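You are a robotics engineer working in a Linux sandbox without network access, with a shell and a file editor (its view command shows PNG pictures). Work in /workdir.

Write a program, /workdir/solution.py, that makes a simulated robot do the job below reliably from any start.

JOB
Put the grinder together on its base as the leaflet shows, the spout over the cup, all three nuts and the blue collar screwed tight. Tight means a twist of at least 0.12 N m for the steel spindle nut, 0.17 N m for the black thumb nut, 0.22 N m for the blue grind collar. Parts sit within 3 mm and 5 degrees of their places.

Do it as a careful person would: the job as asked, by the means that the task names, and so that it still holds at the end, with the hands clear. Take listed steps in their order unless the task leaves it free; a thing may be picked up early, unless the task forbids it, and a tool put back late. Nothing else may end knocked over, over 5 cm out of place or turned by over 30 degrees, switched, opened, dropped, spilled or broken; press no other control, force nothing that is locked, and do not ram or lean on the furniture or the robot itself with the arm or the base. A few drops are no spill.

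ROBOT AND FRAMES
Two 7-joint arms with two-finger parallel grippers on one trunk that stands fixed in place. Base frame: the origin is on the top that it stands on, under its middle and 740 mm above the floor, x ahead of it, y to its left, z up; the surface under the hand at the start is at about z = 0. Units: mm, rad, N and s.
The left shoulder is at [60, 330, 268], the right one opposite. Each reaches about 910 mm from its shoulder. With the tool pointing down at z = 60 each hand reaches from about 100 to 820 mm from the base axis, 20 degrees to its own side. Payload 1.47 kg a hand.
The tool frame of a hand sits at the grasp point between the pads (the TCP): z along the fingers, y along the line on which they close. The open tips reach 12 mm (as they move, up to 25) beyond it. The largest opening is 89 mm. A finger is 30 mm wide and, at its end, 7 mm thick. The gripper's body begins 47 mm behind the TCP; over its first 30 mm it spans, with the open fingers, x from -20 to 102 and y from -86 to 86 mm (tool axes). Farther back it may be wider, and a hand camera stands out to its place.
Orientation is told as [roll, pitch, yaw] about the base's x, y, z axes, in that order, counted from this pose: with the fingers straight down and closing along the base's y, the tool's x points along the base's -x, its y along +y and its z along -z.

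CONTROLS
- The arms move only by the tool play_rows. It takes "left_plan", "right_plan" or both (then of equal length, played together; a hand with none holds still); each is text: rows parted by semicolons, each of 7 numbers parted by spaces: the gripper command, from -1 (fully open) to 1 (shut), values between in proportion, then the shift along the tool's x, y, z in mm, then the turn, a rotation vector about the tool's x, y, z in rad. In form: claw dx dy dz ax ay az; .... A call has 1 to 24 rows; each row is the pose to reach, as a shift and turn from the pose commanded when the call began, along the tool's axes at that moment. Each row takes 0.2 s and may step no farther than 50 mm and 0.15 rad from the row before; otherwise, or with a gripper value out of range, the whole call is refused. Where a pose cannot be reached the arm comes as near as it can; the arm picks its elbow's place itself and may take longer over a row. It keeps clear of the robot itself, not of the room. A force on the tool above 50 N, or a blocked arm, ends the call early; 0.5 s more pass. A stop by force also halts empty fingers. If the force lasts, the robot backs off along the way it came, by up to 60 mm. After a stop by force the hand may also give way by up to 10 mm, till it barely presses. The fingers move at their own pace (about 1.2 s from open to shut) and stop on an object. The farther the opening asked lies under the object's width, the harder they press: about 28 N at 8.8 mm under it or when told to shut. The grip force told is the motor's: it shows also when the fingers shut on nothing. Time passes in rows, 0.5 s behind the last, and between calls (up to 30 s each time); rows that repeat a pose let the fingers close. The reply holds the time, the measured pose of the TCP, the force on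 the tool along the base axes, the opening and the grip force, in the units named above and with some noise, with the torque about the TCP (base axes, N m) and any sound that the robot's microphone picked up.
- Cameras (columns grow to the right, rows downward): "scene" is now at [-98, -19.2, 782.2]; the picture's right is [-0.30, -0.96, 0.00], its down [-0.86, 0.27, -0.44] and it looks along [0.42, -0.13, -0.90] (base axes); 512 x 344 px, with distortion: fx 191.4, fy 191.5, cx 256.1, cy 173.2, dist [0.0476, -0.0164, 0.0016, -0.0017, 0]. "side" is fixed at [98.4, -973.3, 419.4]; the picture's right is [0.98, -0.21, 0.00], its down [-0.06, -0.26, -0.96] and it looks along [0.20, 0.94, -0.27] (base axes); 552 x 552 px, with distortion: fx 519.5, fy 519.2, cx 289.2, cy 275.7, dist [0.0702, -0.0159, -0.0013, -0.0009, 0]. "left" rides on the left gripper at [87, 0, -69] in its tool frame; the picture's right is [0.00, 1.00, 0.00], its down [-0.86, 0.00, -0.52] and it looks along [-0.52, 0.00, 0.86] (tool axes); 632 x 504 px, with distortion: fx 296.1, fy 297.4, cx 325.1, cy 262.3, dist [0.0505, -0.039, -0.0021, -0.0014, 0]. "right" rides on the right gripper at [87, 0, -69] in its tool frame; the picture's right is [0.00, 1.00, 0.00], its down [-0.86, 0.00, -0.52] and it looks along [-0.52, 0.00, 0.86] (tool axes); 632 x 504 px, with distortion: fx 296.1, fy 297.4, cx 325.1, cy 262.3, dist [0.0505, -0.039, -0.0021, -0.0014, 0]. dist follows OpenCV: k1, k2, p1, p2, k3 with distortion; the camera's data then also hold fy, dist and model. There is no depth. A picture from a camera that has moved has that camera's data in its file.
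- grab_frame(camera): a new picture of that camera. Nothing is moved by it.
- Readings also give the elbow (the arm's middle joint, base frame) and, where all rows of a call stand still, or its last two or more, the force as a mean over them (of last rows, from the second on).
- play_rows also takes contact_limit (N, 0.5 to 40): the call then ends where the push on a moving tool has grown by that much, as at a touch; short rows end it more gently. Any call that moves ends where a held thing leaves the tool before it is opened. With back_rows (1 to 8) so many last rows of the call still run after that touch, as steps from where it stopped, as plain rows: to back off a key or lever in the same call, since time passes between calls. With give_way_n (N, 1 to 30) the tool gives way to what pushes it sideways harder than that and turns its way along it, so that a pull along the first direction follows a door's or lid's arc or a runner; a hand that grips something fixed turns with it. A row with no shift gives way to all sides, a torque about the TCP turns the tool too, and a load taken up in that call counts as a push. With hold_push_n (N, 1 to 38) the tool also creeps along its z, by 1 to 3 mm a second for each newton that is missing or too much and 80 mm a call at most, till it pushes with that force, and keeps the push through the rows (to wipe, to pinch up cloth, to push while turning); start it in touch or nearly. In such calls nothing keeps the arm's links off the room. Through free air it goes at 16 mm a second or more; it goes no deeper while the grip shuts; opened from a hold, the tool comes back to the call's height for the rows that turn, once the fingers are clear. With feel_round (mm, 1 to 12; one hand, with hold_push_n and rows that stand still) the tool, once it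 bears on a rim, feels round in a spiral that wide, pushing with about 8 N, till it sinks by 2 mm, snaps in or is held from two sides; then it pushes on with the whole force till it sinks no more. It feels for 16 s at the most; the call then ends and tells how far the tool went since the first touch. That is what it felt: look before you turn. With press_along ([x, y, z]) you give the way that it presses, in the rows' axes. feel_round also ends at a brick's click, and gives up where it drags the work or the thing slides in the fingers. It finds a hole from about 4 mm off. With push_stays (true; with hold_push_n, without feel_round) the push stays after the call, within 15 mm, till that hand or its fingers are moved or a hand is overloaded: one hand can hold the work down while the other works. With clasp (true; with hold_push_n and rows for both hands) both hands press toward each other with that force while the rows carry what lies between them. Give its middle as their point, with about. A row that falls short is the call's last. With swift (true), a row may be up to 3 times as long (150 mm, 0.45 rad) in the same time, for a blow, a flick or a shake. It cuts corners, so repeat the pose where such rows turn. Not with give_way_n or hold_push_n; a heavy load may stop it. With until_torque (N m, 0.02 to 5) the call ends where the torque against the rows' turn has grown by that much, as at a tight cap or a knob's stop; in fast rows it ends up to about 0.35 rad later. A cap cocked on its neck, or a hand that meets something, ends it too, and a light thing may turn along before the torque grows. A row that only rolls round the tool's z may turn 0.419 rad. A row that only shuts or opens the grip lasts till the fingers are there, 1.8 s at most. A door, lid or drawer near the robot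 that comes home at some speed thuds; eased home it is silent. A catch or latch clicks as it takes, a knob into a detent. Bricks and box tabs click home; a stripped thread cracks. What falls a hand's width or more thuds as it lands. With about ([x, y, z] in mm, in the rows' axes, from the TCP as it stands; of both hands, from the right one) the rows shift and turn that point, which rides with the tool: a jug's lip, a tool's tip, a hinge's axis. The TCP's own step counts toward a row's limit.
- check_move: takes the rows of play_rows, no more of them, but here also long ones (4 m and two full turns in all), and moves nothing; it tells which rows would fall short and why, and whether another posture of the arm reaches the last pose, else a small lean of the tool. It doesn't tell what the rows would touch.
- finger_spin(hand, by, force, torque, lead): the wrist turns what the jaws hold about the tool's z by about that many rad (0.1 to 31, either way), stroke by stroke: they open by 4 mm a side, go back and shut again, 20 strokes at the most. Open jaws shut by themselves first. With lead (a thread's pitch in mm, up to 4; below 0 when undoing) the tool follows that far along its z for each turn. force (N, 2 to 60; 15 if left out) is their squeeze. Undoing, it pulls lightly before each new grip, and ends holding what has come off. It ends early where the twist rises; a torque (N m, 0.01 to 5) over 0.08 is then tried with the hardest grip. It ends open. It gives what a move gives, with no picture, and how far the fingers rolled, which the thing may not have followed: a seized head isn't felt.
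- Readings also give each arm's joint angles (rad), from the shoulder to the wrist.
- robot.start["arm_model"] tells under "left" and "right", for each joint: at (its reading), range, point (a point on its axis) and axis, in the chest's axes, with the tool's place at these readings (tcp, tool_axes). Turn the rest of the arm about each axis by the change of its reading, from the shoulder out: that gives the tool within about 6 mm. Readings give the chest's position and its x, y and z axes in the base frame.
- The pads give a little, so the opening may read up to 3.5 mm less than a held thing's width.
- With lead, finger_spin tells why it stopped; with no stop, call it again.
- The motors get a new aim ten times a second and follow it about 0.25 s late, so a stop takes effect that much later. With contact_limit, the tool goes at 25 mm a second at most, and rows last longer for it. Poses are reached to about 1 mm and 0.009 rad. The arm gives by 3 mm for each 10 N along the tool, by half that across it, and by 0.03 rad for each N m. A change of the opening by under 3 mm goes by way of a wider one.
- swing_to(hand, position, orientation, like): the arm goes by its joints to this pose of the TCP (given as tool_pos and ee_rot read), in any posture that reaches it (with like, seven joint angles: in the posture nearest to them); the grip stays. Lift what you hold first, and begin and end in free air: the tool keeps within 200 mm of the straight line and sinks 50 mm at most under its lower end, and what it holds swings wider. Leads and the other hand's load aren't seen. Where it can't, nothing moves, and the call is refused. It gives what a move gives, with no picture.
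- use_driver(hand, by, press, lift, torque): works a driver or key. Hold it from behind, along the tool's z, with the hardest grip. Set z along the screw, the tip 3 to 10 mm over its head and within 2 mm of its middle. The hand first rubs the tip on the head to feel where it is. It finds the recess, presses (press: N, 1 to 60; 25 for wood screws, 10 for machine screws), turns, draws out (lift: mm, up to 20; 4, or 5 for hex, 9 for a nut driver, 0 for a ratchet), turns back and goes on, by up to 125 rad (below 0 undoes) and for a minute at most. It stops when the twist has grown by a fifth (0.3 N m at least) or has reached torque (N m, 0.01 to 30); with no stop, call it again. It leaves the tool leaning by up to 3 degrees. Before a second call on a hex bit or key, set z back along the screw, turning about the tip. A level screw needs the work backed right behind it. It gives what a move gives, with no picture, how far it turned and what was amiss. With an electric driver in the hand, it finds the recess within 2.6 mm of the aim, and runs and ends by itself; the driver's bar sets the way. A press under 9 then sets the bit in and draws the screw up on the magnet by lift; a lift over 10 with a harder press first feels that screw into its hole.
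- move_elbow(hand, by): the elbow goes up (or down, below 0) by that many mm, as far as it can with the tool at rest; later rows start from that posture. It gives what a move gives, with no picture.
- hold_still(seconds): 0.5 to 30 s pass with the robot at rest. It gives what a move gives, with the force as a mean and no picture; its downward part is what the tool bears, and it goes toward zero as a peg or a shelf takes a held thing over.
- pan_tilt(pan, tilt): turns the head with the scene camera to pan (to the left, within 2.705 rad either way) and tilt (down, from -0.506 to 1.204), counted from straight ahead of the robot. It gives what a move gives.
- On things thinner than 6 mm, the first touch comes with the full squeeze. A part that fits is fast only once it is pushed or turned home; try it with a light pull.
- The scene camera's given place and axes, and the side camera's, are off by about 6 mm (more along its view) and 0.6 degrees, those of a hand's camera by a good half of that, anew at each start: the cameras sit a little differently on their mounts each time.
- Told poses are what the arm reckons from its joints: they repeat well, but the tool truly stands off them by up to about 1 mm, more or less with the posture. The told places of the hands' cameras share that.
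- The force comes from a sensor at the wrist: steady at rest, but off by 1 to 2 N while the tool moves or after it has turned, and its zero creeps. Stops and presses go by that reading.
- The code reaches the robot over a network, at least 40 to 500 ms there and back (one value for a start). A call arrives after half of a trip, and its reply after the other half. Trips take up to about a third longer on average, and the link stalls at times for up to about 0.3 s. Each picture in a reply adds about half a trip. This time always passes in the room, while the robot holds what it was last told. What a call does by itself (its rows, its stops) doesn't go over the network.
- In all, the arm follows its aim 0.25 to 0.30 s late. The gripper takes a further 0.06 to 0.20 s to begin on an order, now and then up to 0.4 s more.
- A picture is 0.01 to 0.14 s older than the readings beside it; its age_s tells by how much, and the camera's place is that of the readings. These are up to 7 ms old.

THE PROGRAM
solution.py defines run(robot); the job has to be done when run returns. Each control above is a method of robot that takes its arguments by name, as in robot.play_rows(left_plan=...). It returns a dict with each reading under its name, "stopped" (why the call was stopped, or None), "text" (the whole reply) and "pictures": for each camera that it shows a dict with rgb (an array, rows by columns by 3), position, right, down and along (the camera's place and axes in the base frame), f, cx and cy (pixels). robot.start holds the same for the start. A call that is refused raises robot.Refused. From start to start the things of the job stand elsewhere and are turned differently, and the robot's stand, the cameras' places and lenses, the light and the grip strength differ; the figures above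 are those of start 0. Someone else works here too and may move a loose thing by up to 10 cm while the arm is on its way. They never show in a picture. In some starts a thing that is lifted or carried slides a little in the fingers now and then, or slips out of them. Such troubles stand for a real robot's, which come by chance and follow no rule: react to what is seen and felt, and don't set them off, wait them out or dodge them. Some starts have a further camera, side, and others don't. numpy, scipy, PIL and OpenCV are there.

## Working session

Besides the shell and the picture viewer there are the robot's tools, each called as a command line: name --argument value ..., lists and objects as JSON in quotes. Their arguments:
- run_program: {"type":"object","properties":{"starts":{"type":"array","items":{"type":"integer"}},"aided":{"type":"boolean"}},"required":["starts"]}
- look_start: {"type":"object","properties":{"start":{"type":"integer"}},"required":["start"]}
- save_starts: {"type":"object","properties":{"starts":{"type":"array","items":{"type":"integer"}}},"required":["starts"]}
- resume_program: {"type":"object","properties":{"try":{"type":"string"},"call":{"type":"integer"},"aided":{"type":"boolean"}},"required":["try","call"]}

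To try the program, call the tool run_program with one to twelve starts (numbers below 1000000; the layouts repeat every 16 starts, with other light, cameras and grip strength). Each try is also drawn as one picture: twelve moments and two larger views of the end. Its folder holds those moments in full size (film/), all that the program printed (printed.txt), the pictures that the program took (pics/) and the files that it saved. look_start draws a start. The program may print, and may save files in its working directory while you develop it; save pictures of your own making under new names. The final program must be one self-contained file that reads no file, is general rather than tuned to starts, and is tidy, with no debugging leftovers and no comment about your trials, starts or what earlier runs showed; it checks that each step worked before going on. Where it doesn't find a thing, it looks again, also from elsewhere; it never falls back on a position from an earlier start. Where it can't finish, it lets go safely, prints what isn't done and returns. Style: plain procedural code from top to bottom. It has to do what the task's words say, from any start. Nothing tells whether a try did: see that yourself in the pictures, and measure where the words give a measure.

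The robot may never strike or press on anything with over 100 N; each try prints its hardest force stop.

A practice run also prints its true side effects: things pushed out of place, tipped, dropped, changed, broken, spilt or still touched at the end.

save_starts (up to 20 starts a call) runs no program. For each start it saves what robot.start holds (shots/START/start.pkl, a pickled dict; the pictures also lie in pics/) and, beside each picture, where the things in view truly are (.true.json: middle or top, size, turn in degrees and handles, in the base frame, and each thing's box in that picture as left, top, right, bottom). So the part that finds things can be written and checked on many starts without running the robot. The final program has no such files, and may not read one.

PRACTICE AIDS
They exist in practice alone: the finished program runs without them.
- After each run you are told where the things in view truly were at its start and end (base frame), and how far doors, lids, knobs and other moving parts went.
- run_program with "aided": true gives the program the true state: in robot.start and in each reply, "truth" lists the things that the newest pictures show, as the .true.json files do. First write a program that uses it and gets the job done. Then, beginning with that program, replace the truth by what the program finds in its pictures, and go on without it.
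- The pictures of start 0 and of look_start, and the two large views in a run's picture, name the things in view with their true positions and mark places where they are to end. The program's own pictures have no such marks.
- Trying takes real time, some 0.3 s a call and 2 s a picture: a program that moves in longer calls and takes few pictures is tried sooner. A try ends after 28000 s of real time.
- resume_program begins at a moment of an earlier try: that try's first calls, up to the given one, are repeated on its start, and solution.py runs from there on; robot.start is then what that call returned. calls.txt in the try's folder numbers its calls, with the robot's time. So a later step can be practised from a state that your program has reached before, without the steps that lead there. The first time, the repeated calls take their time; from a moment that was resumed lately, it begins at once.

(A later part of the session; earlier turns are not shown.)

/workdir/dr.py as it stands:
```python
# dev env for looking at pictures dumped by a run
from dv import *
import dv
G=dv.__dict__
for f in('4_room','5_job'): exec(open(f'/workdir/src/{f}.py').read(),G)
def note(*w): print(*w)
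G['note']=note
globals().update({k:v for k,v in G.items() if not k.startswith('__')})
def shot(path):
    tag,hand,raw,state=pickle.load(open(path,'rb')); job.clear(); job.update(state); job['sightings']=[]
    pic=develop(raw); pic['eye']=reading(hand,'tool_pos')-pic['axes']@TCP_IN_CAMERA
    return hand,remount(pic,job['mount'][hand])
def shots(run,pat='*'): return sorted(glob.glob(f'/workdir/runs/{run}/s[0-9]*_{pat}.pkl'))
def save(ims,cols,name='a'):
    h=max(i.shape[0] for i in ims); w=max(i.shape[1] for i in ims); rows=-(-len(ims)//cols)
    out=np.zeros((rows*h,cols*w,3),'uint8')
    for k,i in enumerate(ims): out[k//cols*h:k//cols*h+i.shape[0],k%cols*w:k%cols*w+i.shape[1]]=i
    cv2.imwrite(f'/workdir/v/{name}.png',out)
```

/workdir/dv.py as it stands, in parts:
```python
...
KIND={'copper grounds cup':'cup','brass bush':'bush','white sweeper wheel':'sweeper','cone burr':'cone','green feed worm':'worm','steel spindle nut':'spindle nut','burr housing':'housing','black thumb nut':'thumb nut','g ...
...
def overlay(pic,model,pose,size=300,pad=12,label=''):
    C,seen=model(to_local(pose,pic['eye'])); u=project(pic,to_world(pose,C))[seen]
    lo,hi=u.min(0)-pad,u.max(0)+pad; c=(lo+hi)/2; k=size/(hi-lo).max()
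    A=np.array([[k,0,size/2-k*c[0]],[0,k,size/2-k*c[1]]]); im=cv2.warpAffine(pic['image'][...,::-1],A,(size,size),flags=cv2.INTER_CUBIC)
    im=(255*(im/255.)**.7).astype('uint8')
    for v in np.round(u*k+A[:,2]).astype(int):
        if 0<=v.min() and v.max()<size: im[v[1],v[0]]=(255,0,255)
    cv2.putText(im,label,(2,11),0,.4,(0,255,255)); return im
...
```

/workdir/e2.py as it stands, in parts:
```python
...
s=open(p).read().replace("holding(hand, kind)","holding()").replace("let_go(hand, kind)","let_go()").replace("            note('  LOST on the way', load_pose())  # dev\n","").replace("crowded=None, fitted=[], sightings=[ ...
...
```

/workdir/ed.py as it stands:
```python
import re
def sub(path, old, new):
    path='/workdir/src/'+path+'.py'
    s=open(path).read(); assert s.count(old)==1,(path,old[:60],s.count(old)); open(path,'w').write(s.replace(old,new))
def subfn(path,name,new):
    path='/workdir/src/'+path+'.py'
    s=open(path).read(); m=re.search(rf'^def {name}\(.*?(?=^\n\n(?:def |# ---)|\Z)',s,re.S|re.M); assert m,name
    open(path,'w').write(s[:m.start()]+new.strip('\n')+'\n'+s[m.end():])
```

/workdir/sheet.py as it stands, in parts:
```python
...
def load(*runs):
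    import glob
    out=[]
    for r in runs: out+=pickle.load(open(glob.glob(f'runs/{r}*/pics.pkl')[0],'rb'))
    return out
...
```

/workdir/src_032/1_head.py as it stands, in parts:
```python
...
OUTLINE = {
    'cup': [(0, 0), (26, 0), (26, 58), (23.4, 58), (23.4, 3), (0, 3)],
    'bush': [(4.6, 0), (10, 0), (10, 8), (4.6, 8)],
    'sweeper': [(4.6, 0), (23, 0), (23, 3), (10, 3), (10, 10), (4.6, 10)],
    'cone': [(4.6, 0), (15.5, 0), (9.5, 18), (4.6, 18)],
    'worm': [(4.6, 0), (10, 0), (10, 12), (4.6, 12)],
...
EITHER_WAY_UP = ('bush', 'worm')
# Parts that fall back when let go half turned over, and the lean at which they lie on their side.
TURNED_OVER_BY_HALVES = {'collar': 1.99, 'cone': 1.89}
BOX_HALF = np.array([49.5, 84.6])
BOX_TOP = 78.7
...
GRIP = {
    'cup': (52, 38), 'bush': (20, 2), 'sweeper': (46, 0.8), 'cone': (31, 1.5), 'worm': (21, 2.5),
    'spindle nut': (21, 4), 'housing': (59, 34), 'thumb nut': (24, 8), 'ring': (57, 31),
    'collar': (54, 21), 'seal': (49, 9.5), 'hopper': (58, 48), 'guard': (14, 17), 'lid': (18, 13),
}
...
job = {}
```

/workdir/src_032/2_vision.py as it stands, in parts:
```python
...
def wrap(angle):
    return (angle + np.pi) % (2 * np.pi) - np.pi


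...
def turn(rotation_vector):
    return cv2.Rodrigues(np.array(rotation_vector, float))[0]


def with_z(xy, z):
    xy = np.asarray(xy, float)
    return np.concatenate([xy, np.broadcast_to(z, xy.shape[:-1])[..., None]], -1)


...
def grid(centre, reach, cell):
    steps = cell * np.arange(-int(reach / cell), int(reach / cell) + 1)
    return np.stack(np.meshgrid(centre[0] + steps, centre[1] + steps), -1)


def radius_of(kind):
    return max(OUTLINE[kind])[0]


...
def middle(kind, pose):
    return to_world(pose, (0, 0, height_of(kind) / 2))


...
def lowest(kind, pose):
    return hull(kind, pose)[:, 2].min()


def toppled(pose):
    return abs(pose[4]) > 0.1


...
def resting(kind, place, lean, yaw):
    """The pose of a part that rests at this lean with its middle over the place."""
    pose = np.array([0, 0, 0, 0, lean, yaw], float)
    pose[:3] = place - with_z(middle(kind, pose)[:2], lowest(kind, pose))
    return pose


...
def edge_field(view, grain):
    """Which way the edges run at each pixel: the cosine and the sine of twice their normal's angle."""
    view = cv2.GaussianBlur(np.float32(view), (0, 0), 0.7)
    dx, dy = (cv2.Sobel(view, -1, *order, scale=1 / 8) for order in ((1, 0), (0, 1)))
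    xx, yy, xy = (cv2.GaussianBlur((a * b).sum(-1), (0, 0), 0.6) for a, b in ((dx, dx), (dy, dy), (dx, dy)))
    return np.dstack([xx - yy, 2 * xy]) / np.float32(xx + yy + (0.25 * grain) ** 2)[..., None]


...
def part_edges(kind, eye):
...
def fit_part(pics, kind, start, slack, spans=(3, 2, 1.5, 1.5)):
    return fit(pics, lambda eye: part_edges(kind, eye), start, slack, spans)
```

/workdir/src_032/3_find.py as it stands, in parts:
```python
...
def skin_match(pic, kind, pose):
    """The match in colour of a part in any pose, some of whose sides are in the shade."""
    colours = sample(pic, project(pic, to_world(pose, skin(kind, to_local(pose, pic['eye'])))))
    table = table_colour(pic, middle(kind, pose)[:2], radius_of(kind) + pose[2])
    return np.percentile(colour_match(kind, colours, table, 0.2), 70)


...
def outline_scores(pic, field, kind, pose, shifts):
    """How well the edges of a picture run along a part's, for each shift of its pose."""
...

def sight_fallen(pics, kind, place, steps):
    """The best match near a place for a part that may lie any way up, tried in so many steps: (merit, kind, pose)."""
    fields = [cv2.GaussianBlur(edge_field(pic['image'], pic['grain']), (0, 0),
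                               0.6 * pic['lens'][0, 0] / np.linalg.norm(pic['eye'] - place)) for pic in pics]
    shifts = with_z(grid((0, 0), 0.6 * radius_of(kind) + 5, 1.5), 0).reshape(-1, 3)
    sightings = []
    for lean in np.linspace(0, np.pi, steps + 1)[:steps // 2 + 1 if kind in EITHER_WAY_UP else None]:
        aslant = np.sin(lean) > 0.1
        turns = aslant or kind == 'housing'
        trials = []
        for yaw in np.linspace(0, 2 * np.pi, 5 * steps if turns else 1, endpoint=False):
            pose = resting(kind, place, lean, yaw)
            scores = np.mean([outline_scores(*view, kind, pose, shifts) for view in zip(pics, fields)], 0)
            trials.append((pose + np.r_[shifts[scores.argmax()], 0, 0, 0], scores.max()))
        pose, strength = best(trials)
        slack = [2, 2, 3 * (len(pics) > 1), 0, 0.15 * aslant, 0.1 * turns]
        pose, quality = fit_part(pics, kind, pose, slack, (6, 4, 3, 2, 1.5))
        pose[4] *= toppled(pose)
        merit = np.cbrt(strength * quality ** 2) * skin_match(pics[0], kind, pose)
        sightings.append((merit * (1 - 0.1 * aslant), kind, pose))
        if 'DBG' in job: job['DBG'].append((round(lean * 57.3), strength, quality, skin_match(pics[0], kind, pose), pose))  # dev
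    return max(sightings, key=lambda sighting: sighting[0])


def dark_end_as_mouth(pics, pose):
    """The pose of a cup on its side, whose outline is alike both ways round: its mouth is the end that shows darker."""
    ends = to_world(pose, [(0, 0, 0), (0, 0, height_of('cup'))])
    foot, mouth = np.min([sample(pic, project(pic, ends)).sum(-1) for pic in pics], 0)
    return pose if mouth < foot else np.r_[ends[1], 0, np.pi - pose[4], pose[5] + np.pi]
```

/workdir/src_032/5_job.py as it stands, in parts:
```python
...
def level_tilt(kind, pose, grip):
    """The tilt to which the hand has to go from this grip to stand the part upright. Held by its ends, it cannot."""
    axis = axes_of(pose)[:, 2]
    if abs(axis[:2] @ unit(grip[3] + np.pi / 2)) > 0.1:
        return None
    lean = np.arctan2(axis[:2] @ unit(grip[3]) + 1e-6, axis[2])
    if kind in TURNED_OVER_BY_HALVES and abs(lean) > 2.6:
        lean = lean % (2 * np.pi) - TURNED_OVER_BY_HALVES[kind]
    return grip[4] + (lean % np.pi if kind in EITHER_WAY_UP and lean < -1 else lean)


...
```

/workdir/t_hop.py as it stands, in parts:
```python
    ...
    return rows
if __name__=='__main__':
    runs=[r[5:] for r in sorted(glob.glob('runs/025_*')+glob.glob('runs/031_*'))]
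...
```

View /workdir/v/a.png

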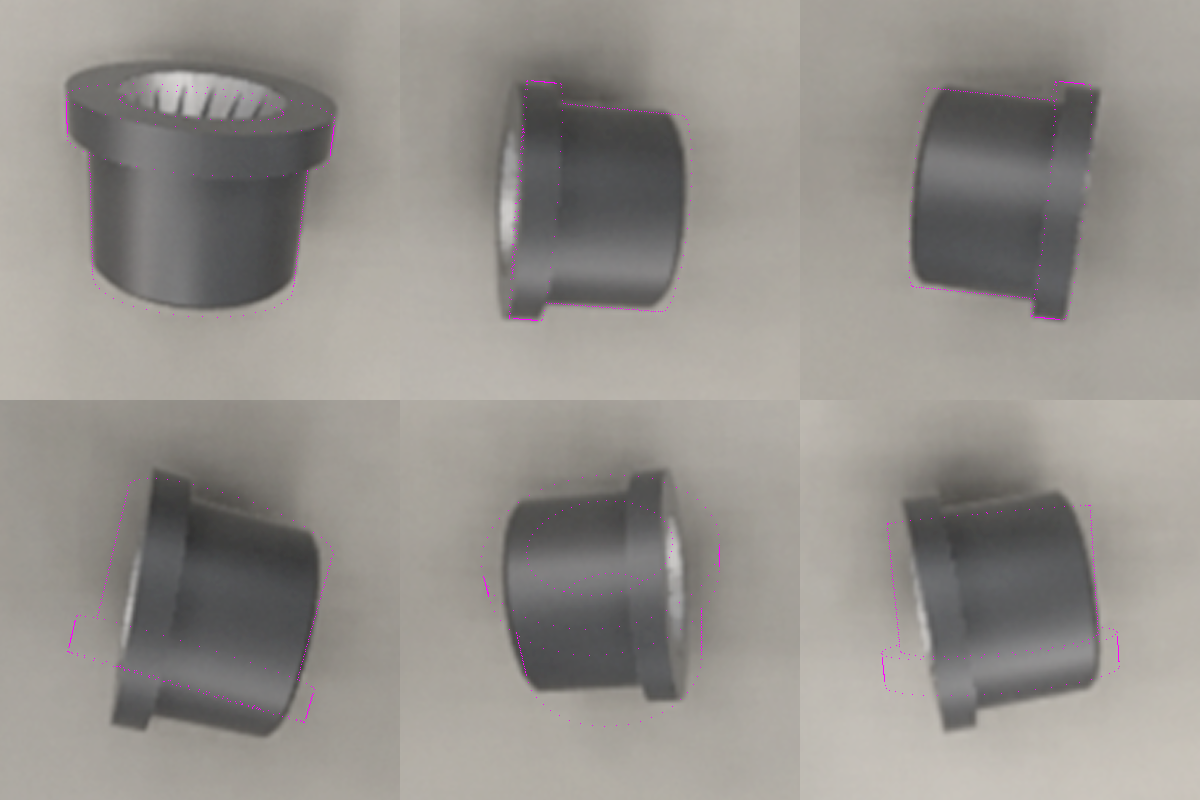

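```bash
cd /workdir && cat t_lost4.py; echo ------; cat x_drop2.py; echo -----; grep -c examined runs/*/notes.txt | grep -v ':0' | sed 's/runs.//; s/.notes.txt//' | tr '\n' ' '; grep -h -A1 examined runs/024_start0/notes.txt | head -8 | cut -c1-200
```

```text
from t_lost import *
import collections
def spots2(pic,kind,centre,reach,floor,iso,g,sig):
    cells, z = grid(centre, reach, 1.5), floor + height_of(kind) / 2
    framed = in_frame(pic, project(pic, with_z(cells, z)), True)
    view = plan_view(pic, cells, z)
    table=np.percentile(pic['image'], 65, axis=(0, 1))
    field = edge_field(view, g * table.mean()/100)*framed[...,None]
    colour = colour_match(kind, cv2.GaussianBlur(view, (0, 0), 1), table, 0.2)*framed
    blur=lambda c,k=.5: cv2.GaussianBlur(np.float32(c), (0, 0), k * radius_of(kind))
    edges=blur(np.linalg.norm(field,axis=-1),sig)-iso*np.linalg.norm(blur(field,sig),axis=-1)
    score = edges * blur(colour)
    peaks = (score == maximum_filter(score, 9)) & (score > 0.002)
    o=np.argsort(-score[peaks])
    return cells[peaks][o][:120],score[peaks][o][:120]
modes=[(0,5,.5),(0,12,.5),(0,25,.5),(.7,5,.5),(.7,12,.5),(.7,25,.5),(.7,12,.65),(.7,50,.5)]
tot=[]
for path,pic,kind,t,c,others in cases():
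    if c[2]>78 or t['tilt']<20: continue
    centre=pic['eye'][:2] + 0.4 * pic['eye'][2] * pic['axes'][:2, 2]
    K=[]
    for o in job['truth']:
        if o['name'] in KIND and np.linalg.norm(np.array(o['centre'])-c)>3:
            k=KIND[o['name']]
            K.append(part_cylinders(k,tpose(o)) if o['tilt']<10 and o['foot_top_z'][0]<3 else [np.r_[o['centre'][:2],max(o['size'])/2,o['foot_top_z'][1]]])
    known=np.concatenate([*K,grinder_cylinders(),robot_cylinders()]); out=[]
    if clearance(np.linspace(c,pic['eye'],60),known)<0 or behind_base(c)>205: continue
    for mode in modes:
        S,sc=spots2(pic,kind,centre,440,0,*mode)
        ok=[clearance(np.linspace(with_z(s,height_of(kind)/2),pic['eye'],60),known)>3 and behind_base(with_z(s,0))<205 and s[0]>0 and reach_to(nearer_hand(s),s)<750 for s in S]
        S,sc=S[ok],sc[ok]
        d=np.linalg.norm(np.array(S).reshape(-1,2)-c[:2],axis=1); k=np.flatnonzero(d<.6*radius_of(kind)+6)
        out.append(int(k[0]) if len(k) else 99)
    tot.append(out)
    if max(out)>0: print(path[9:-11].ljust(14),kind.ljust(12),t['tilt'],out,round(pic['grain'],1))
tot=np.array(tot); print(len(tot),(tot<1).sum(0),(tot<2).sum(0),(tot<4).sum(0))
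------

_command = command
def command(control, **arguments):
    reply = _command(control, **arguments)
    if 'truth' in reply and control == 'grab_frame': job['truth'] = reply['truth']
    return reply

NAME = {'cup':'copper grounds cup','bush':'brass bush','sweeper':'white sweeper wheel','cone':'cone burr','worm':'green feed worm','spindle nut':'steel spindle nut','housing':'burr housing','thumb nut':'black thumb nut','ring':'grey ring burr','collar':'blue grind collar','seal':'red throat seal','hopper':'clear bean hopper','guard':'yellow finger guard','lid':'black hopper lid'}

def drop_on_way(hand, goal, rng):
    corners = np.array([stance_now(hand), *route(hand, goal)])
    corners[:, 3] = np.unwrap(corners[:, 3])
    path = []
    for start, end in zip(corners, corners[1:]):
        rows = max(np.linalg.norm((end - start)[:3]) / 42, np.linalg.norm((end - start)[3:]) / 0.13)
        path += list(np.linspace(start, end, int(rows) + 2)[1:])
    k = int(rng.integers(1, min(len(path), 19)))
    moves = moves_to(hand, (path + 4 * path[-1:])[:k + 5])
    claw = 1 - 2 * min(job['load']['width'] + 14, OPEN) / OPEN
    text = '; '.join(' '.join(f'{v:.4f}' for v in (1 if i < k else claw, *m)) for i, m in enumerate(moves))
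    job['opening'][hand] = job['load']['width'] + 14
    stopped = command('play_rows', **{hand + '_plan': text})['stopped']
    return k, len(path), load_points(path[k]).mean(0), stopped


def truth_of(kind):
    return [(np.round(t['centre']), t['tilt'], np.round(to_local(job['base'], t['centre'])[:2])) for t in job['truth'] if t['name'].startswith(NAME[kind])]

_keep = keep
def keep(tag, hand, raw):
    _keep(tag, hand, raw)
    if tag == 'survey' and job.get('dropped'): note('   view', stance_now(hand), truth_of(job['dropped']))
    pickle.dump(job['sightings'], open(f"q{job['shots']:03d}.pkl", 'wb'))

def run(robot):
    job.update(robot=robot, readings=robot.start, base=None, load=None, fitted=[], sightings=[], misses=[], fallen=set(),
               loose=[step[0] for step in STEPS], opening=dict.fromkeys(SHOULDER, OPEN), mount={hand: np.zeros(6) for hand in SHOULDER})
    job['failed_grips'] = []
    get_ready()
    rng = np.random.default_rng(int(job['base'][0] * 1000))
    building = True
    for kind, seat, entry, rest, host in STEPS:
        note('PART', kind)
        job['dropped'] = None
        try:
            hand = pick_up(kind)
            goal = np.array([*seat_xy(seat if kind != 'cup' else (-57, 0)), 215, work_yaw(kind), 0])
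            k, n, at, stopped = drop_on_way(hand, goal, rng)
            note('DROP', kind, 'row', k, 'of', n, 'at', at, to_local(job['base'], at)[:2], 'real' if stopped else '')
            job['dropped'] = kind
            t0 = job['readings']['clock']
            give_up_load()
            first = truth_of(kind)
            pick_up(kind)
            note('RECOVERED', kind, first, round(job['readings']['clock'] - t0))
            print('recovered', kind, [f[1] for f in first], round(job['readings']['clock'] - t0))
            job['dropped'] = None
            if building:
                fit_on(kind, seat, entry, rest, host)
            else:
                set_down()
                job['loose'].remove(kind)
                job['loose'].append(kind)
        except (RuntimeError, robot.Refused) as e:
            note('FAILED', kind, e); print('FAILED', kind, e)
            building = False
            job['fallen'].discard(kind)
            if job['load']: set_down()
    withdraw()
-----
022_start33:5 022_start41:1 022_start44:3 022_start62:4 023_start0:70 023_start10:73 023_start12:70 023_start13:56 023_start2:110 023_start5:40 024_start0:28 024_start1:6 024_start10:2 024_start5:6 024_start6:3 025_start49:4 025_start52:29 025_start55:4 031_start66:2 031_start67:5 031_start71:5 031_start73:1 032_start54:1 032_start77:22 032_start79:1 032_start81:1 [142]   examined 0.56 [ 444.02 -327.79   30.33] lean 114 lowest -1.1
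[142]     truth [([444.0, -327.0, 30.0], 114)]
--
[240]   examined 0.69 [ 526.97 -404.79   15.79] lean 180 lowest -0.2
[240]     truth [([527.0, -405.0, 16.0], 180)]
--
[299]   examined 0.07 [ 372.92 -437.25   37.45] lean 67 lowest 0.3
[299]     truth [([355.0, -465.0, 16.0], 180)]
```

```bash
cd /workdir && cat > mk_exam.py <<'EOF'
from dr import *
import re
NAME={v:k for k,v in KIND.items()}
cases=[]
for d in sorted(glob.glob('runs/02[2-5]_*')+glob.glob('runs/03[12]_*')):
    if not os.path.exists(d+'/notes.txt'): continue
    L=open(d+'/notes.txt').read().split('\n')
    if not any('examined' in l for l in L): continue
    S=[]
    for p in sorted(glob.glob(d+'/s[0-9]*_close_*.pkl')):
        tag,hand,raw,state=pickle.load(open(p,'rb')); S.append((state['readings']['clock'],p,tag[6:],state.get('truth')))
    at=lambda c:min(range(len(S)),key=lambda i:abs(S[i][0]-c))
    for n,l in enumerate(L):
        m=re.match(r'\[(\d+)\]\s+close ',l)
        if m: first=at(int(m[1]))
        m=re.match(r'\[(\d+)\]\s+examined (\S+) \[\s*(\S+)\s+(\S+)\s+(\S+)\s*\] lean (-?\d+)',l)
        if m:
            i=at(int(m[1])); kind=S[i][2]; got=np.array([float(m[k]) for k in(3,4,5)]); truth=None
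            if S[i][3] is not None:
                T=[t for j in (first,i-1,i) for t in (S[j][3] or []) if t['name'].startswith(NAME[kind]) and np.linalg.norm(np.array(t['centre'][:2])-got[:2])<35]
                truth=(np.array(T[-1]['centre'],float),T[-1]['tilt']) if T else 'none'
            elif '032_start77' in d and kind=='ring':
                truth=(np.array([182,114,27.]),81) if np.linalg.norm(got[:2]-(182,114))<35 else 'none'
            elif any('grip '+kind in x for x in L[n+1:n+3]): truth=(got,int(m[6]))
            if truth is not None: cases.append(dict(paths=[S[j][1] for j in(first,i-1,i)],kind=kind,got=got,truth=truth,merit=float(m[2]),lean=int(m[6])))
pickle.dump(cases,open('exam.pkl','wb'))
import collections
print(collections.Counter((c['kind'],c['truth']=='none' if isinstance(c['truth'],str) else False) for c in cases))
EOF
python3 mk_exam.py
```

```text
Counter({('hopper', True): 73, ('collar', False): 63, ('spindle nut', True): 63, ('thumb nut', True): 45, ('cup', False): 43, ('cone', False): 30, ('lid', True): 29, ('thumb nut', False): 22, ('ring', False): 19, ('ring', True): 18, ('sweeper', False): 16, ('collar', True): 15, ('hopper', False): 11, ('worm', False): 11, ('guard', False): 10, ('spindle nut', False): 9, ('bush', False): 8, ('housing', False): 8, ('seal', False): 8, ('lid', False): 7, ('cone', True): 5, ('guard', True): 2, ('housing', True): 1, ('seal', True): 1})
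```

```bash
cd /workdir && cat > t_ex.py <<'EOF'
from dr import *
import dr,sys,collections
from multiprocessing import Pool
C=pickle.load(open('exam.pkl','rb')); rng=np.random.default_rng(0); rng.shuffle(C)
cnt=collections.Counter(); D=[]
for c in C:
    key=(c['kind'],isinstance(c['truth'],str)); cnt[key]+=1
    if cnt[key]<=(5 if key[1] else 19 if c['kind']=='ring' else 9): c['off']=rng.uniform(-7,7,2); D.append(c)
def rest_leans(kind):
    corners=np.float32(OUTLINE[kind]); pts=cv2.convexHull(np.r_[corners,corners*np.float32((-1,1))])[:,0]
    sides=np.roll(pts,-1,0)-pts
    return [np.arctan2(z,r) for r,z in sides if z>0 and np.hypot(r,z)>7]
def variant(pics,kind,place,steps,floor=0,rest=0,top=1,blur=.6,fitfloor=0):
    fields = [cv2.GaussianBlur(edge_field(pic['image'], max(pic['grain'],floor*(kind!='hopper'))), (0, 0),
                               blur * pic['lens'][0, 0] / np.linalg.norm(pic['eye'] - place)) for pic in pics]
    if fitfloor and kind!='hopper': pics=[dict(p,grain=max(p['grain'],fitfloor)) for p in pics]
    shifts = with_z(grid((0, 0), 0.6 * radius_of(kind) + 5, 1.5), 0).reshape(-1, 3)
    sightings = []
    leans=np.linspace(0, np.pi, steps + 1)
    if rest:
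        for l in rest_leans(kind)[::-1]:
            i=np.argmin(abs(leans-l))
            if 0<i<steps: leans[i]=l
    for lean in leans[:steps // 2 + 1 if kind in EITHER_WAY_UP else None]:
        aslant = np.sin(lean) > 0.1
        turns = aslant or kind == 'housing'
        trials = []
        for yaw in np.linspace(0, 2 * np.pi, 5 * steps if turns else 1, endpoint=False):
            pose = resting(kind, place, lean, yaw)
            scores = np.mean([outline_scores(*view, kind, pose, shifts) for view in zip(pics, fields)], 0)
            trials.append((pose + np.r_[shifts[scores.argmax()], 0, 0, 0], scores.max()))
        sc=np.array([t[1] for t in trials]); peaks=np.flatnonzero(sc==maximum_filter(sc,5,mode='wrap'))
        for i in peaks[np.argsort(-sc[peaks])][:top]:
            pose, strength = trials[i]
            slack = [2, 2, 3 * (len(pics) > 1), 0, 0.15 * aslant, 0.1 * turns]
            pose, quality = fit_part(pics, kind, pose, slack, (6, 4, 3, 2, 1.5))
            pose[4] *= toppled(pose)
            merit = np.cbrt(strength * quality ** 2) * skin_match(pics[0], kind, pose)
            sightings.append((merit * (1 - 0.1 * aslant), kind, pose))
    return max(sightings, key=lambda sighting: sighting[0])
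def one(a):
    c,opt=a; pics=[shot(p)[1] for p in c['paths']]; neg=isinstance(c['truth'],str); t=c['got'] if neg else c['truth'][0]
    place=with_z(t[:2]+c['off'],BOX_TOP*(t[2]>BOX_TOP))
    m,k,pose=(variant(pics,c['kind'],place,8,**opt) if opt is not None else sight_fallen(pics,c['kind'],place,8))
    lean=abs(wrap(pose[4]))*57.3; tl=0 if neg else c['truth'][1]
    if k in EITHER_WAY_UP or k=='cup': lean,tl=min(lean,180-lean),min(tl,180-tl)
    return dict(kind=k,neg=neg,m=m,err=np.linalg.norm(middle(k,pose)[:2]-t[:2]),dl=abs(lean-tl),tl=tl,path=c['paths'][0],pose=pose,low=lowest(k,pose))
def report(R):
    for k in OUTLINE:
        P=[r for r in R if r['kind']==k and not r['neg']]; N=[r for r in R if r['kind']==k and r['neg']]
        ok=lambda r:r['dl']<12 and r['err']<(5 if k!='housing' else 35)
        if P: print(' ',k.ljust(12),'ok',' '.join('%02d'%(100*r['m']) for r in sorted(P,key=lambda r:r['m']) if ok(r)),'| wrong',' '.join('%02d'%(100*r['m']) for r in P if not ok(r)),'| neg',' '.join('%02d'%(100*r['m']) for r in sorted(N,key=lambda r:-r['m'])))
if __name__=='__main__':
    if sys.argv[1]=='leans':
        for k in GRIP: print(k,np.round(np.degrees(rest_leans(k))))
        sys.exit()
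    for a in sys.argv[1:]:
        t0=time.time()
        with Pool(2) as P: R=P.map(one,[(c,eval(a)) for c in D],chunksize=2)
        print(a,len(R),round(time.time()-t0)); report(R); pickle.dump(R,open('ex_last.pkl','wb')); sys.stdout.flush()
EOF
python3 t_ex.py leans; timeout 560 python3 t_ex.py 'dict()' 'dict(floor=7,rest=1)'
```

```text
cup [90.]
bush [90.]
sweeper [152.]
cone [108.]
worm [90.]
spindle nut [90.]
housing [90.]
thumb nut [90.]
ring [81. 90.]
collar [115.  90.]
seal [66. 90.]
hopper [67. 69. 90.]
guard [132.]
lid [145.  67.]
dict() 170 363
  cup          ok 52 57 58 60 61 65 70 73 74 | wrong  | neg 
  bush         ok 17 53 68 68 68 69 75 | wrong 02 | neg 
  sweeper      ok 36 48 56 57 58 65 66 66 | wrong 38 | neg 
  cone         ok 40 42 55 59 59 59 59 62 66 | wrong  | neg 47 39 37 25 24
  worm         ok 49 55 59 61 63 64 66 | wrong 45 49 | neg 
  spindle nut  ok 43 55 55 57 59 60 62 62 | wrong 26 | neg 41 23 22 20 20
  housing      ok 34 41 41 42 43 47 68 71 | wrong  | neg 73
  thumb nut    ok 47 50 51 55 62 64 69 70 70 | wrong  | neg 36 32 24 23 11
  ring         ok 32 44 54 54 55 59 61 66 66 67 68 68 72 | wrong 35 32 33 32 33 33 | neg 25 24 24 23 22
  collar       ok 58 58 68 68 69 69 69 70 70 | wrong  | neg 72 36 19 16 10
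  seal         ok 59 73 73 82 82 83 86 88 | wrong  | neg 82
  hopper       ok 28 30 36 38 39 50 57 | wrong 28 23 | neg 29 26 26 20 18
  guard        ok 58 58 65 74 74 77 77 78 79 | wrong  | neg 77 57
  lid          ok 39 42 59 64 66 68 72 | wrong  | neg 22 21 15 14 08
```

```bash
cd /workdir && (timeout 2400 python3 t_ex.py 'dict(floor=7,rest=1)' 'dict(floor=7,rest=1,top=2)' 'dict(floor=12,rest=1,fitfloor=4)' > ex1.txt 2>&1); cat ex1.txt
```

```text
Still running in the background as job /tmp/bash_jobs.1000/8d7cf86160d8 (pid 11983).
```

```bash
cd /workdir && cat ex1.txt
```

```text
dict(floor=7,rest=1) 170 365
  cup          ok 52 57 57 60 60 64 69 72 73 | wrong  | neg 
  bush         ok 17 53 67 68 68 68 74 | wrong 02 | neg 
  sweeper      ok 35 47 56 57 58 64 65 65 | wrong 38 | neg 
  cone         ok 37 42 55 58 58 59 59 61 65 | wrong  | neg 45 38 36 24 24
  worm         ok 48 55 59 61 62 63 66 | wrong 45 48 | neg 
  spindle nut  ok 24 43 54 55 56 59 59 62 62 | wrong  | neg 40 21 19 19 16
  housing      ok 34 40 40 41 43 45 68 70 | wrong  | neg 73
  thumb nut    ok 46 48 50 55 61 63 68 69 69 | wrong  | neg 36 31 23 23 11
  ring         ok 42 52 54 57 57 58 59 60 60 60 61 61 62 65 65 66 67 67 71 | wrong  | neg 31 25 24 19 17
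  collar       ok 57 57 67 67 68 68 68 69 69 | wrong  | neg 71 34 21 15 09
  seal         ok 58 73 73 82 82 83 86 87 | wrong  | neg 82
  hopper       ok 28 30 36 38 39 50 57 | wrong 28 23 | neg 29 26 26 20 18
  guard        ok 58 58 65 74 74 76 76 78 79 | wrong  | neg 77 56
  lid          ok 41 41 58 62 65 68 72 | wrong  | neg 21 21 14 13 09
dict(floor=7,rest=1,top=2) 170 437
  cup          ok 52 57 57 60 60 64 69 72 73 | wrong  | neg 
  bush         ok 27 53 67 68 68 68 74 | wrong 06 | neg 
  sweeper      ok 35 47 56 57 58 64 65 65 | wrong 38 | neg 
  cone         ok 37 42 55 58 58 59 59 61 65 | wrong  | neg 45 38 36 25 24
  worm         ok 48 55 59 61 62 63 66 | wrong 45 48 | neg 
  spindle nut  ok 24 45 54 55 56 59 59 62 62 | wrong  | neg 40 21 19 19 16
  housing      ok 34 40 40 41 43 45 68 70 | wrong  | neg 73
  thumb nut    ok 46 48 50 55 61 63 68 69 69 | wrong  | neg 36 31 23 23 11
  ring         ok 42 52 54 57 57 58 59 60 60 60 61 61 62 65 65 66 67 67 71 | wrong  | neg 31 25 24 19 17
  collar       ok 57 57 67 67 68 68 68 69 69 | wrong  | neg 71 34 21 16 11
  seal         ok 58 73 73 82 82 83 86 87 | wrong  | neg 82
  hopper       ok 28 30 36 38 39 50 57 | wrong 28 23 | neg 29 26 26 20 18
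  guard        ok 58 58 65 74 74 76 76 78 79 | wrong  | neg 77 56
  lid          ok 41 41 58 62 65 68 72 | wrong  | neg 21 21 17 14 13
dict(floor=12,rest=1,fitfloor=4) 170 380
  cup          ok 50 54 54 59 59 62 67 70 71 | wrong  | neg 
  bush         ok 16 53 66 66 67 68 74 | wrong 05 | neg 
  sweeper      ok 35 45 56 56 58 63 64 64 | wrong 37 | neg 
  cone         ok 36 41 53 55 57 57 57 60 63 | wrong  | neg 42 36 32 24 21
  worm         ok 45 48 54 58 59 60 61 64 | wrong 43 | neg 
  spindle nut  ok 44 53 55 55 57 58 62 62 | wrong 14 | neg 32 15 13 11 07
  housing      ok 30 37 37 38 39 40 65 68 | wrong  | neg 72
  thumb nut    ok 44 45 49 53 59 59 64 65 66 | wrong  | neg 34 30 25 22 16
  ring         ok 38 51 51 56 56 56 57 57 57 59 59 60 60 62 62 63 64 65 68 | wrong  | neg 23 21 18 12 11
  collar       ok 55 56 63 63 64 64 66 66 66 | wrong  | neg 70 28 17 12 11
  seal         ok 56 71 72 79 81 81 85 86 | wrong  | neg 81
  hopper       ok 28 30 36 38 39 50 57 | wrong 28 23 | neg 29 26 26 20 18
  guard        ok 56 56 65 73 73 75 75 77 78 | wrong  | neg 76 56
  lid          ok 39 39 55 57 61 67 70 | wrong  | neg 18 12 12 12 09
```

```bash
cd /workdir && python3 - <<'EOF'
from ed import *
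sub('1_head','''# Parts that fall back when let go half turned over, and the lean at which they lie on their side.
TURNED_OVER_BY_HALVES = {'collar': 1.99, 'cone': 1.89}
''','''# The lean at which a part comes to rest on its side, where that is not a quarter turn.
RESTING_LEAN = {'sweeper': 2.65, 'cone': 1.89, 'ring': 1.42, 'collar': 1.99, 'guard': 2.3, 'lid': 2.53}
# Parts that fall back when let go half turned over.
TURNED_OVER_BY_HALVES = ('collar', 'cone')
''')
sub('5_job','TURNED_OVER_BY_HALVES[kind]','RESTING_LEAN[kind]')
sub('3_find','''    fields = [cv2.GaussianBlur(edge_field(pic['image'], pic['grain']), (0, 0),
''','''    shading = 0 if kind == 'hopper' else 7
    fields = [cv2.GaussianBlur(edge_field(pic['image'], max(pic['grain'], shading)), (0, 0),
''')
sub('3_find','''    sightings = []
    for lean in np.linspace(0, np.pi, steps + 1)[:steps // 2 + 1 if kind in EITHER_WAY_UP else None]:
''','''    leans, lying = np.linspace(0, np.pi, steps + 1), RESTING_LEAN.get(kind, np.pi / 2)
    leans[abs(leans - lying).argmin()] = lying
    sightings = []
    for lean in leans[:steps // 2 + 1 if kind in EITHER_WAY_UP else None]:
''')
EOF
python3 - <<'EOF'
import numpy as np
for k,l in {'sweeper': 2.65, 'cone': 1.89, 'ring': 1.42, 'collar': 1.99, 'guard': 2.3, 'lid': 2.53}.items():
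    for s in (4,8):
        L=np.linspace(0,np.pi,s+1); L[abs(L-l).argmin()]=l; print(k,np.degrees(L).round().astype(int),end='  ')
    print()
EOF
for r in 023_start0 023_start2 024_start0 024_start1 031_start64 032_start77; do echo $r $(stat -c %y runs/$r/s001* | cut -c12-16) $(ls -t runs/$r/s[0-9]*.pkl | head -1 | xargs stat -c %y | cut -c12-16) $(ls runs/$r/s[0-9]*.pkl | wc -l); done; grep -h 'FAILED\|recovered' runs/024_*/printed.txt | tr '\n' ';' | cut -c1-2500
cat > t_exv.py <<'EOF'
from dr import *
R=pickle.load(open('ex_last.pkl','rb')); C={c['paths'][0]:c for c in pickle.load(open('exam.pkl','rb'))}; ims=[]
for r in R:
    if not r['neg'] and (r['dl']>12 or (r['err']>5 and r['kind']!='housing') or r['m']<(.34 if r['kind']!='hopper' else .2)):
        print(r['path'],r['kind'],round(r['m'],2),r['tl'],round(r['dl']),round(r['err']),C[r['path']]['truth'][0])
        for p in C[r['path']]['paths']:
            try: ims.append(overlay(shot(p)[1],lambda e:part_edges(r['kind'],e),r['pose'],200,25,r['kind']))
            except Exception: ims.append(np.zeros((200,200,3),'uint8'))
save(ims,6)
EOF
python3 t_exv.py
```

```text
sweeper [  0  45  90 152 180]  sweeper [  0  22  45  68  90 112 135 152 180]  
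cone [  0  45 108 135 180]  cone [  0  22  45  68  90 108 135 158 180]  
ring [  0  45  81 135 180]  ring [  0  22  45  68  81 112 135 158 180]  
collar [  0  45  90 114 180]  collar [  0  22  45  68  90 114 135 158 180]  
guard [  0  45  90 132 180]  guard [  0  22  45  68  90 112 132 158 180]  
lid [  0  45  90 145 180]  lid [  0  22  45  68  90 112 145 158 180]  
023_start0 06:11 07:45 452
023_start2 06:12 08:38 733
024_start0 09:32 10:17 164
024_start1 09:32 09:48 58
031_start64 12:52 13:40 124
032_start77 14:05 14:53 197
FAILED collar the collar could not be picked up;FAILED cup the cup could not be picked up;recovered collar [(array([ 454., -423.,   16.]), 0)] 99;recovered cup [(array([243., 111.,  29.]), 0)] 238;recovered collar [(array([173., -89.,  16.]), 0)] 10;recovered cup [(array([331., 389.,  29.]), 0)] 79;recovered collar [(array([ 388., -310.,   16.]), 0)] 94;recovered cup [(array([330.,  83.,  29.]), 0)] 177;recovered collar [(array([ 448., -311.,   16.]), 0)] 86;recovered cup [(array([168., -31.,  29.]), 0)] 32;
runs/023_start13/s037_close_bush.pkl bush 0.06 90 33 5 [290. -46.  10.]
runs/023_start0/s158_close_worm.pkl worm 0.43 90 60 2 [  79. -223.   11.]
runs/023_start5/s149_close_housing.pkl housing 0.3 0 0 17 [416.  42.  28.]
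runs/023_start10/s220_close_spindle_nut.pkl spindle nut 0.15 90 3 9 [ 560. -756. -729.]
runs/023_start13/s061_close_bush.pkl bush 0.16 90 0 0 [290. -46.  10.]
runs/022_start33/s053_close_sweeper.pkl sweeper 0.37 92 4 18 [ 550.34 -270.21   21.01]
runs/023_start2/s505_close_hopper.pkl hopper 0.28 69 19 15 [ 92. 200.  28.]
runs/023_start0/s355_close_hopper.pkl hopper 0.23 90 1 9 [ 285. -314.   29.]
```

View /workdir/v/a.png

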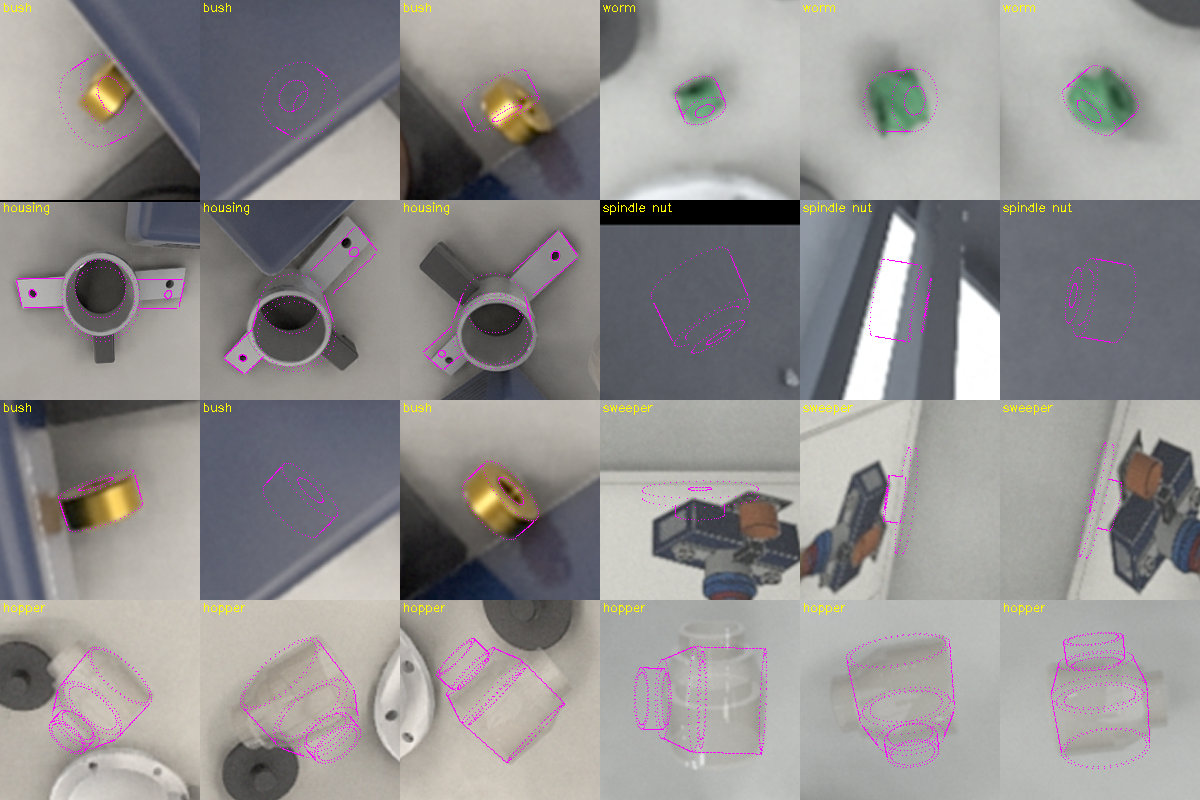

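```bash
cd /workdir && cat > t_hl.py <<'EOF'
from dr import *
from multiprocessing import Pool
C=[c for c in pickle.load(open('exam.pkl','rb')) if c['kind']=='hopper' and not isinstance(c['truth'],str)]
def one(c):
    pics=[shot(p)[1] for p in c['paths']]; t,tl=c['truth']; kind='hopper'; place=with_z(t[:2],0)
    T=[x for x in job.get('truth',[]) if 'hopper' in x['name'] and 'lid' not in x['name']]
    fields = [cv2.GaussianBlur(edge_field(pic['image'], pic['grain']), (0, 0), 0.6 * pic['lens'][0, 0] / np.linalg.norm(pic['eye'] - place)) for pic in pics]
    shifts = with_z(grid((0, 0), 7.5, 1.5), 0).reshape(-1, 3); out=[]
    for yaw in np.linspace(0,2*np.pi,40 if 20<tl<160 else 1,endpoint=False):
        pose=resting(kind,place,np.radians(tl),yaw)
        s=np.mean([outline_scores(*view, kind, pose, shifts) for view in zip(pics, fields)], 0)
        pose=pose+np.r_[shifts[s.argmax()],0,0,0]
        p2,q=fit_part(pics,kind,pose,[2,2,3,0,.15,.1],(6,4,3,2,1.5))
        out.append((round(float(np.cbrt(s.max()*q*q)),2),round(float(s.max()),2),round(float(q),2),round(yaw*57.3),p2))
    out.sort(key=lambda o:-o[0])
    return c,out,[round(float(p['grain']),1) for p in pics]
if __name__=='__main__':
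    with Pool(2) as P: R=P.map(one,C)
    ims=[]
    for c,out,g in R:
        print(c['paths'][0][5:-17],c['truth'][1],c['merit'],g[0],[o[:4] for o in out[:5]])
        if 20<c['truth'][1]<160: ims+=[overlay(shot(p)[1],lambda e:part_edges('hopper',e),out[0][4],260,15) for p in c['paths']]
    save(ims[:18],6)
EOF
time python3 t_hl.py
```

```text
022_start62/s137 0 0.58 2.4 [(0.59, 0.7, 0.54, 0)]
023_start0/s355 90 0.23 2.4 [(0.35, 0.23, 0.44, 189), (0.31, 0.15, 0.44, 198), (0.26, 0.28, 0.25, 279), (0.24, 0.24, 0.25, 99), (0.24, 0.24, 0.24, 288)]
023_start0/s359 69 0.31 3.0 [(0.34, 0.23, 0.41, 198), (0.31, 0.18, 0.41, 207), (0.24, 0.24, 0.23, 108), (0.22, 0.21, 0.23, 99), (0.22, 0.21, 0.22, 126)]
023_start0/s422 69 0.29 2.8 [(0.32, 0.39, 0.29, 135), (0.31, 0.14, 0.45, 234), (0.3, 0.37, 0.27, 144), (0.3, 0.35, 0.27, 153), (0.3, 0.32, 0.29, 162)]
023_start10/s413 0 0.51 1.7 [(0.52, 0.57, 0.49, 0)]
023_start12/s336 69 0.29 4.1 [(0.33, 0.3, 0.35, 324), (0.3, 0.21, 0.35, 333), (0.22, 0.16, 0.26, 315), (0.18, 0.12, 0.22, 306), (0.18, 0.13, 0.22, 342)]
023_start12/s341 0 0.4 4.1 [(0.41, 0.5, 0.37, 0)]
023_start2/s505 69 0.28 4.1 [(0.36, 0.18, 0.51, 144), (0.31, 0.31, 0.31, 45), (0.31, 0.3, 0.32, 63), (0.3, 0.31, 0.29, 54), (0.29, 0.28, 0.3, 36)]
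023_start5/s311 69 0.38 2.2 [(0.44, 0.32, 0.51, 99), (0.37, 0.2, 0.51, 90), (0.27, 0.11, 0.42, 108), (0.25, 0.2, 0.28, 0), (0.25, 0.22, 0.27, 18)]
023_start5/s316 0 0.56 2.2 [(0.56, 0.68, 0.51, 0)]
031_start66/s110 0 0.36 5.2 [(0.37, 0.4, 0.36, 0)]
real	0m8.415s
user	0m15.401s
sys	0m0.293s
```

```bash
cd /workdir && python3 - <<'EOF'
from ed import *
sub('1_head',"'collar': 1.99, 'guard'","'collar': 1.99, 'hopper': 1.2, 'guard'")
subfn('3_find','sight_fallen','''
def sight_fallen(pics, kind, place, steps):
    """The best match near a place for a part that may lie any way up, tried in so many steps: (merit, kind, pose)."""
    def best_shift(pose, shifts):
        scores = np.mean([outline_scores(*view, kind, pose, shifts) for view in zip(pics, fields)], 0)
        return pose + np.r_[shifts[scores.argmax()], 0, 0, 0], scores.max()

    shading = 0 if kind == 'hopper' else 7
    fields = [cv2.GaussianBlur(edge_field(pic['image'], max(pic['grain'], shading)), (0, 0),
                               0.6 * pic['lens'][0, 0] / np.linalg.norm(pic['eye'] - place)) for pic in pics]
    shifts = with_z(grid((0, 0), 0.6 * radius_of(kind) + 5, 1.5), 0).reshape(-1, 3)
    leans, lying = np.linspace(0, np.pi, steps + 1), RESTING_LEAN.get(kind, np.pi / 2)
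    leans[abs(leans - lying).argmin()] = lying
    sightings = []
    for lean in leans[:steps // 2 + 1 if kind in EITHER_WAY_UP else None]:
        aslant = np.sin(lean) > 0.1
        turns = aslant or kind == 'housing'
        yaws = np.linspace(0, 2 * np.pi, 5 * steps if turns else 1, endpoint=False)
        poses, scores = zip(*(best_shift(resting(kind, place, lean, yaw), shifts) for yaw in yaws))
        peaks = scores == maximum_filter(scores, 3, mode='wrap')
        for pose in np.array(poses)[peaks if lean == lying else [np.argmax(scores)]]:
            slack = [2, 2, 3 * (len(pics) > 1), 0, 0.15 * aslant, 0.1 * turns]
            pose, quality = fit_part(pics, kind, pose, slack, (6, 4, 3, 2, 1.5))
            pose[4] *= toppled(pose)
            merit = np.cbrt(best_shift(pose, np.zeros((1, 3)))[1] * quality ** 2) * skin_match(pics[0], kind, pose)
            sightings.append((merit * (1 - 0.1 * aslant), kind, pose))
    return max(sightings, key=lambda sighting: sighting[0])
''')
EOF
timeout 570 python3 t_ex.py None
```

```text
None 170 413
  cup          ok 53 60 60 60 62 65 69 73 74 | wrong  | neg 
  bush         ok 23 27 54 68 68 68 69 74 | wrong  | neg 
  sweeper      ok 35 46 57 57 57 65 66 66 | wrong 39 | neg 
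  cone         ok 42 55 58 59 59 60 62 66 | wrong 38 | neg 47 38 35 25 23
  worm         ok 48 55 60 61 63 64 66 | wrong 44 49 | neg 
  spindle nut  ok 24 45 55 56 57 59 60 62 63 | wrong  | neg 40 21 19 18 17
  housing      ok 38 41 42 42 43 49 73 75 | wrong  | neg 73
  thumb nut    ok 48 50 50 56 62 64 69 70 70 | wrong  | neg 36 34 27 23 12
  ring         ok 42 54 56 58 58 59 59 61 62 62 63 63 64 64 66 67 67 68 72 | wrong  | neg 29 25 24 19 18
  collar       ok 58 58 67 68 68 68 68 69 70 | wrong  | neg 72 34 21 16 10
  seal         ok 61 73 73 82 82 83 86 88 | wrong  | neg 82
  hopper       ok 30 32 33 36 40 40 50 58 | wrong 22 | neg 29 26 26 21 19
  guard        ok 58 58 65 74 75 76 77 78 78 | wrong  | neg 77 57
  lid          ok 42 45 58 62 65 68 72 | wrong  | neg 21 21 13 13 08
```

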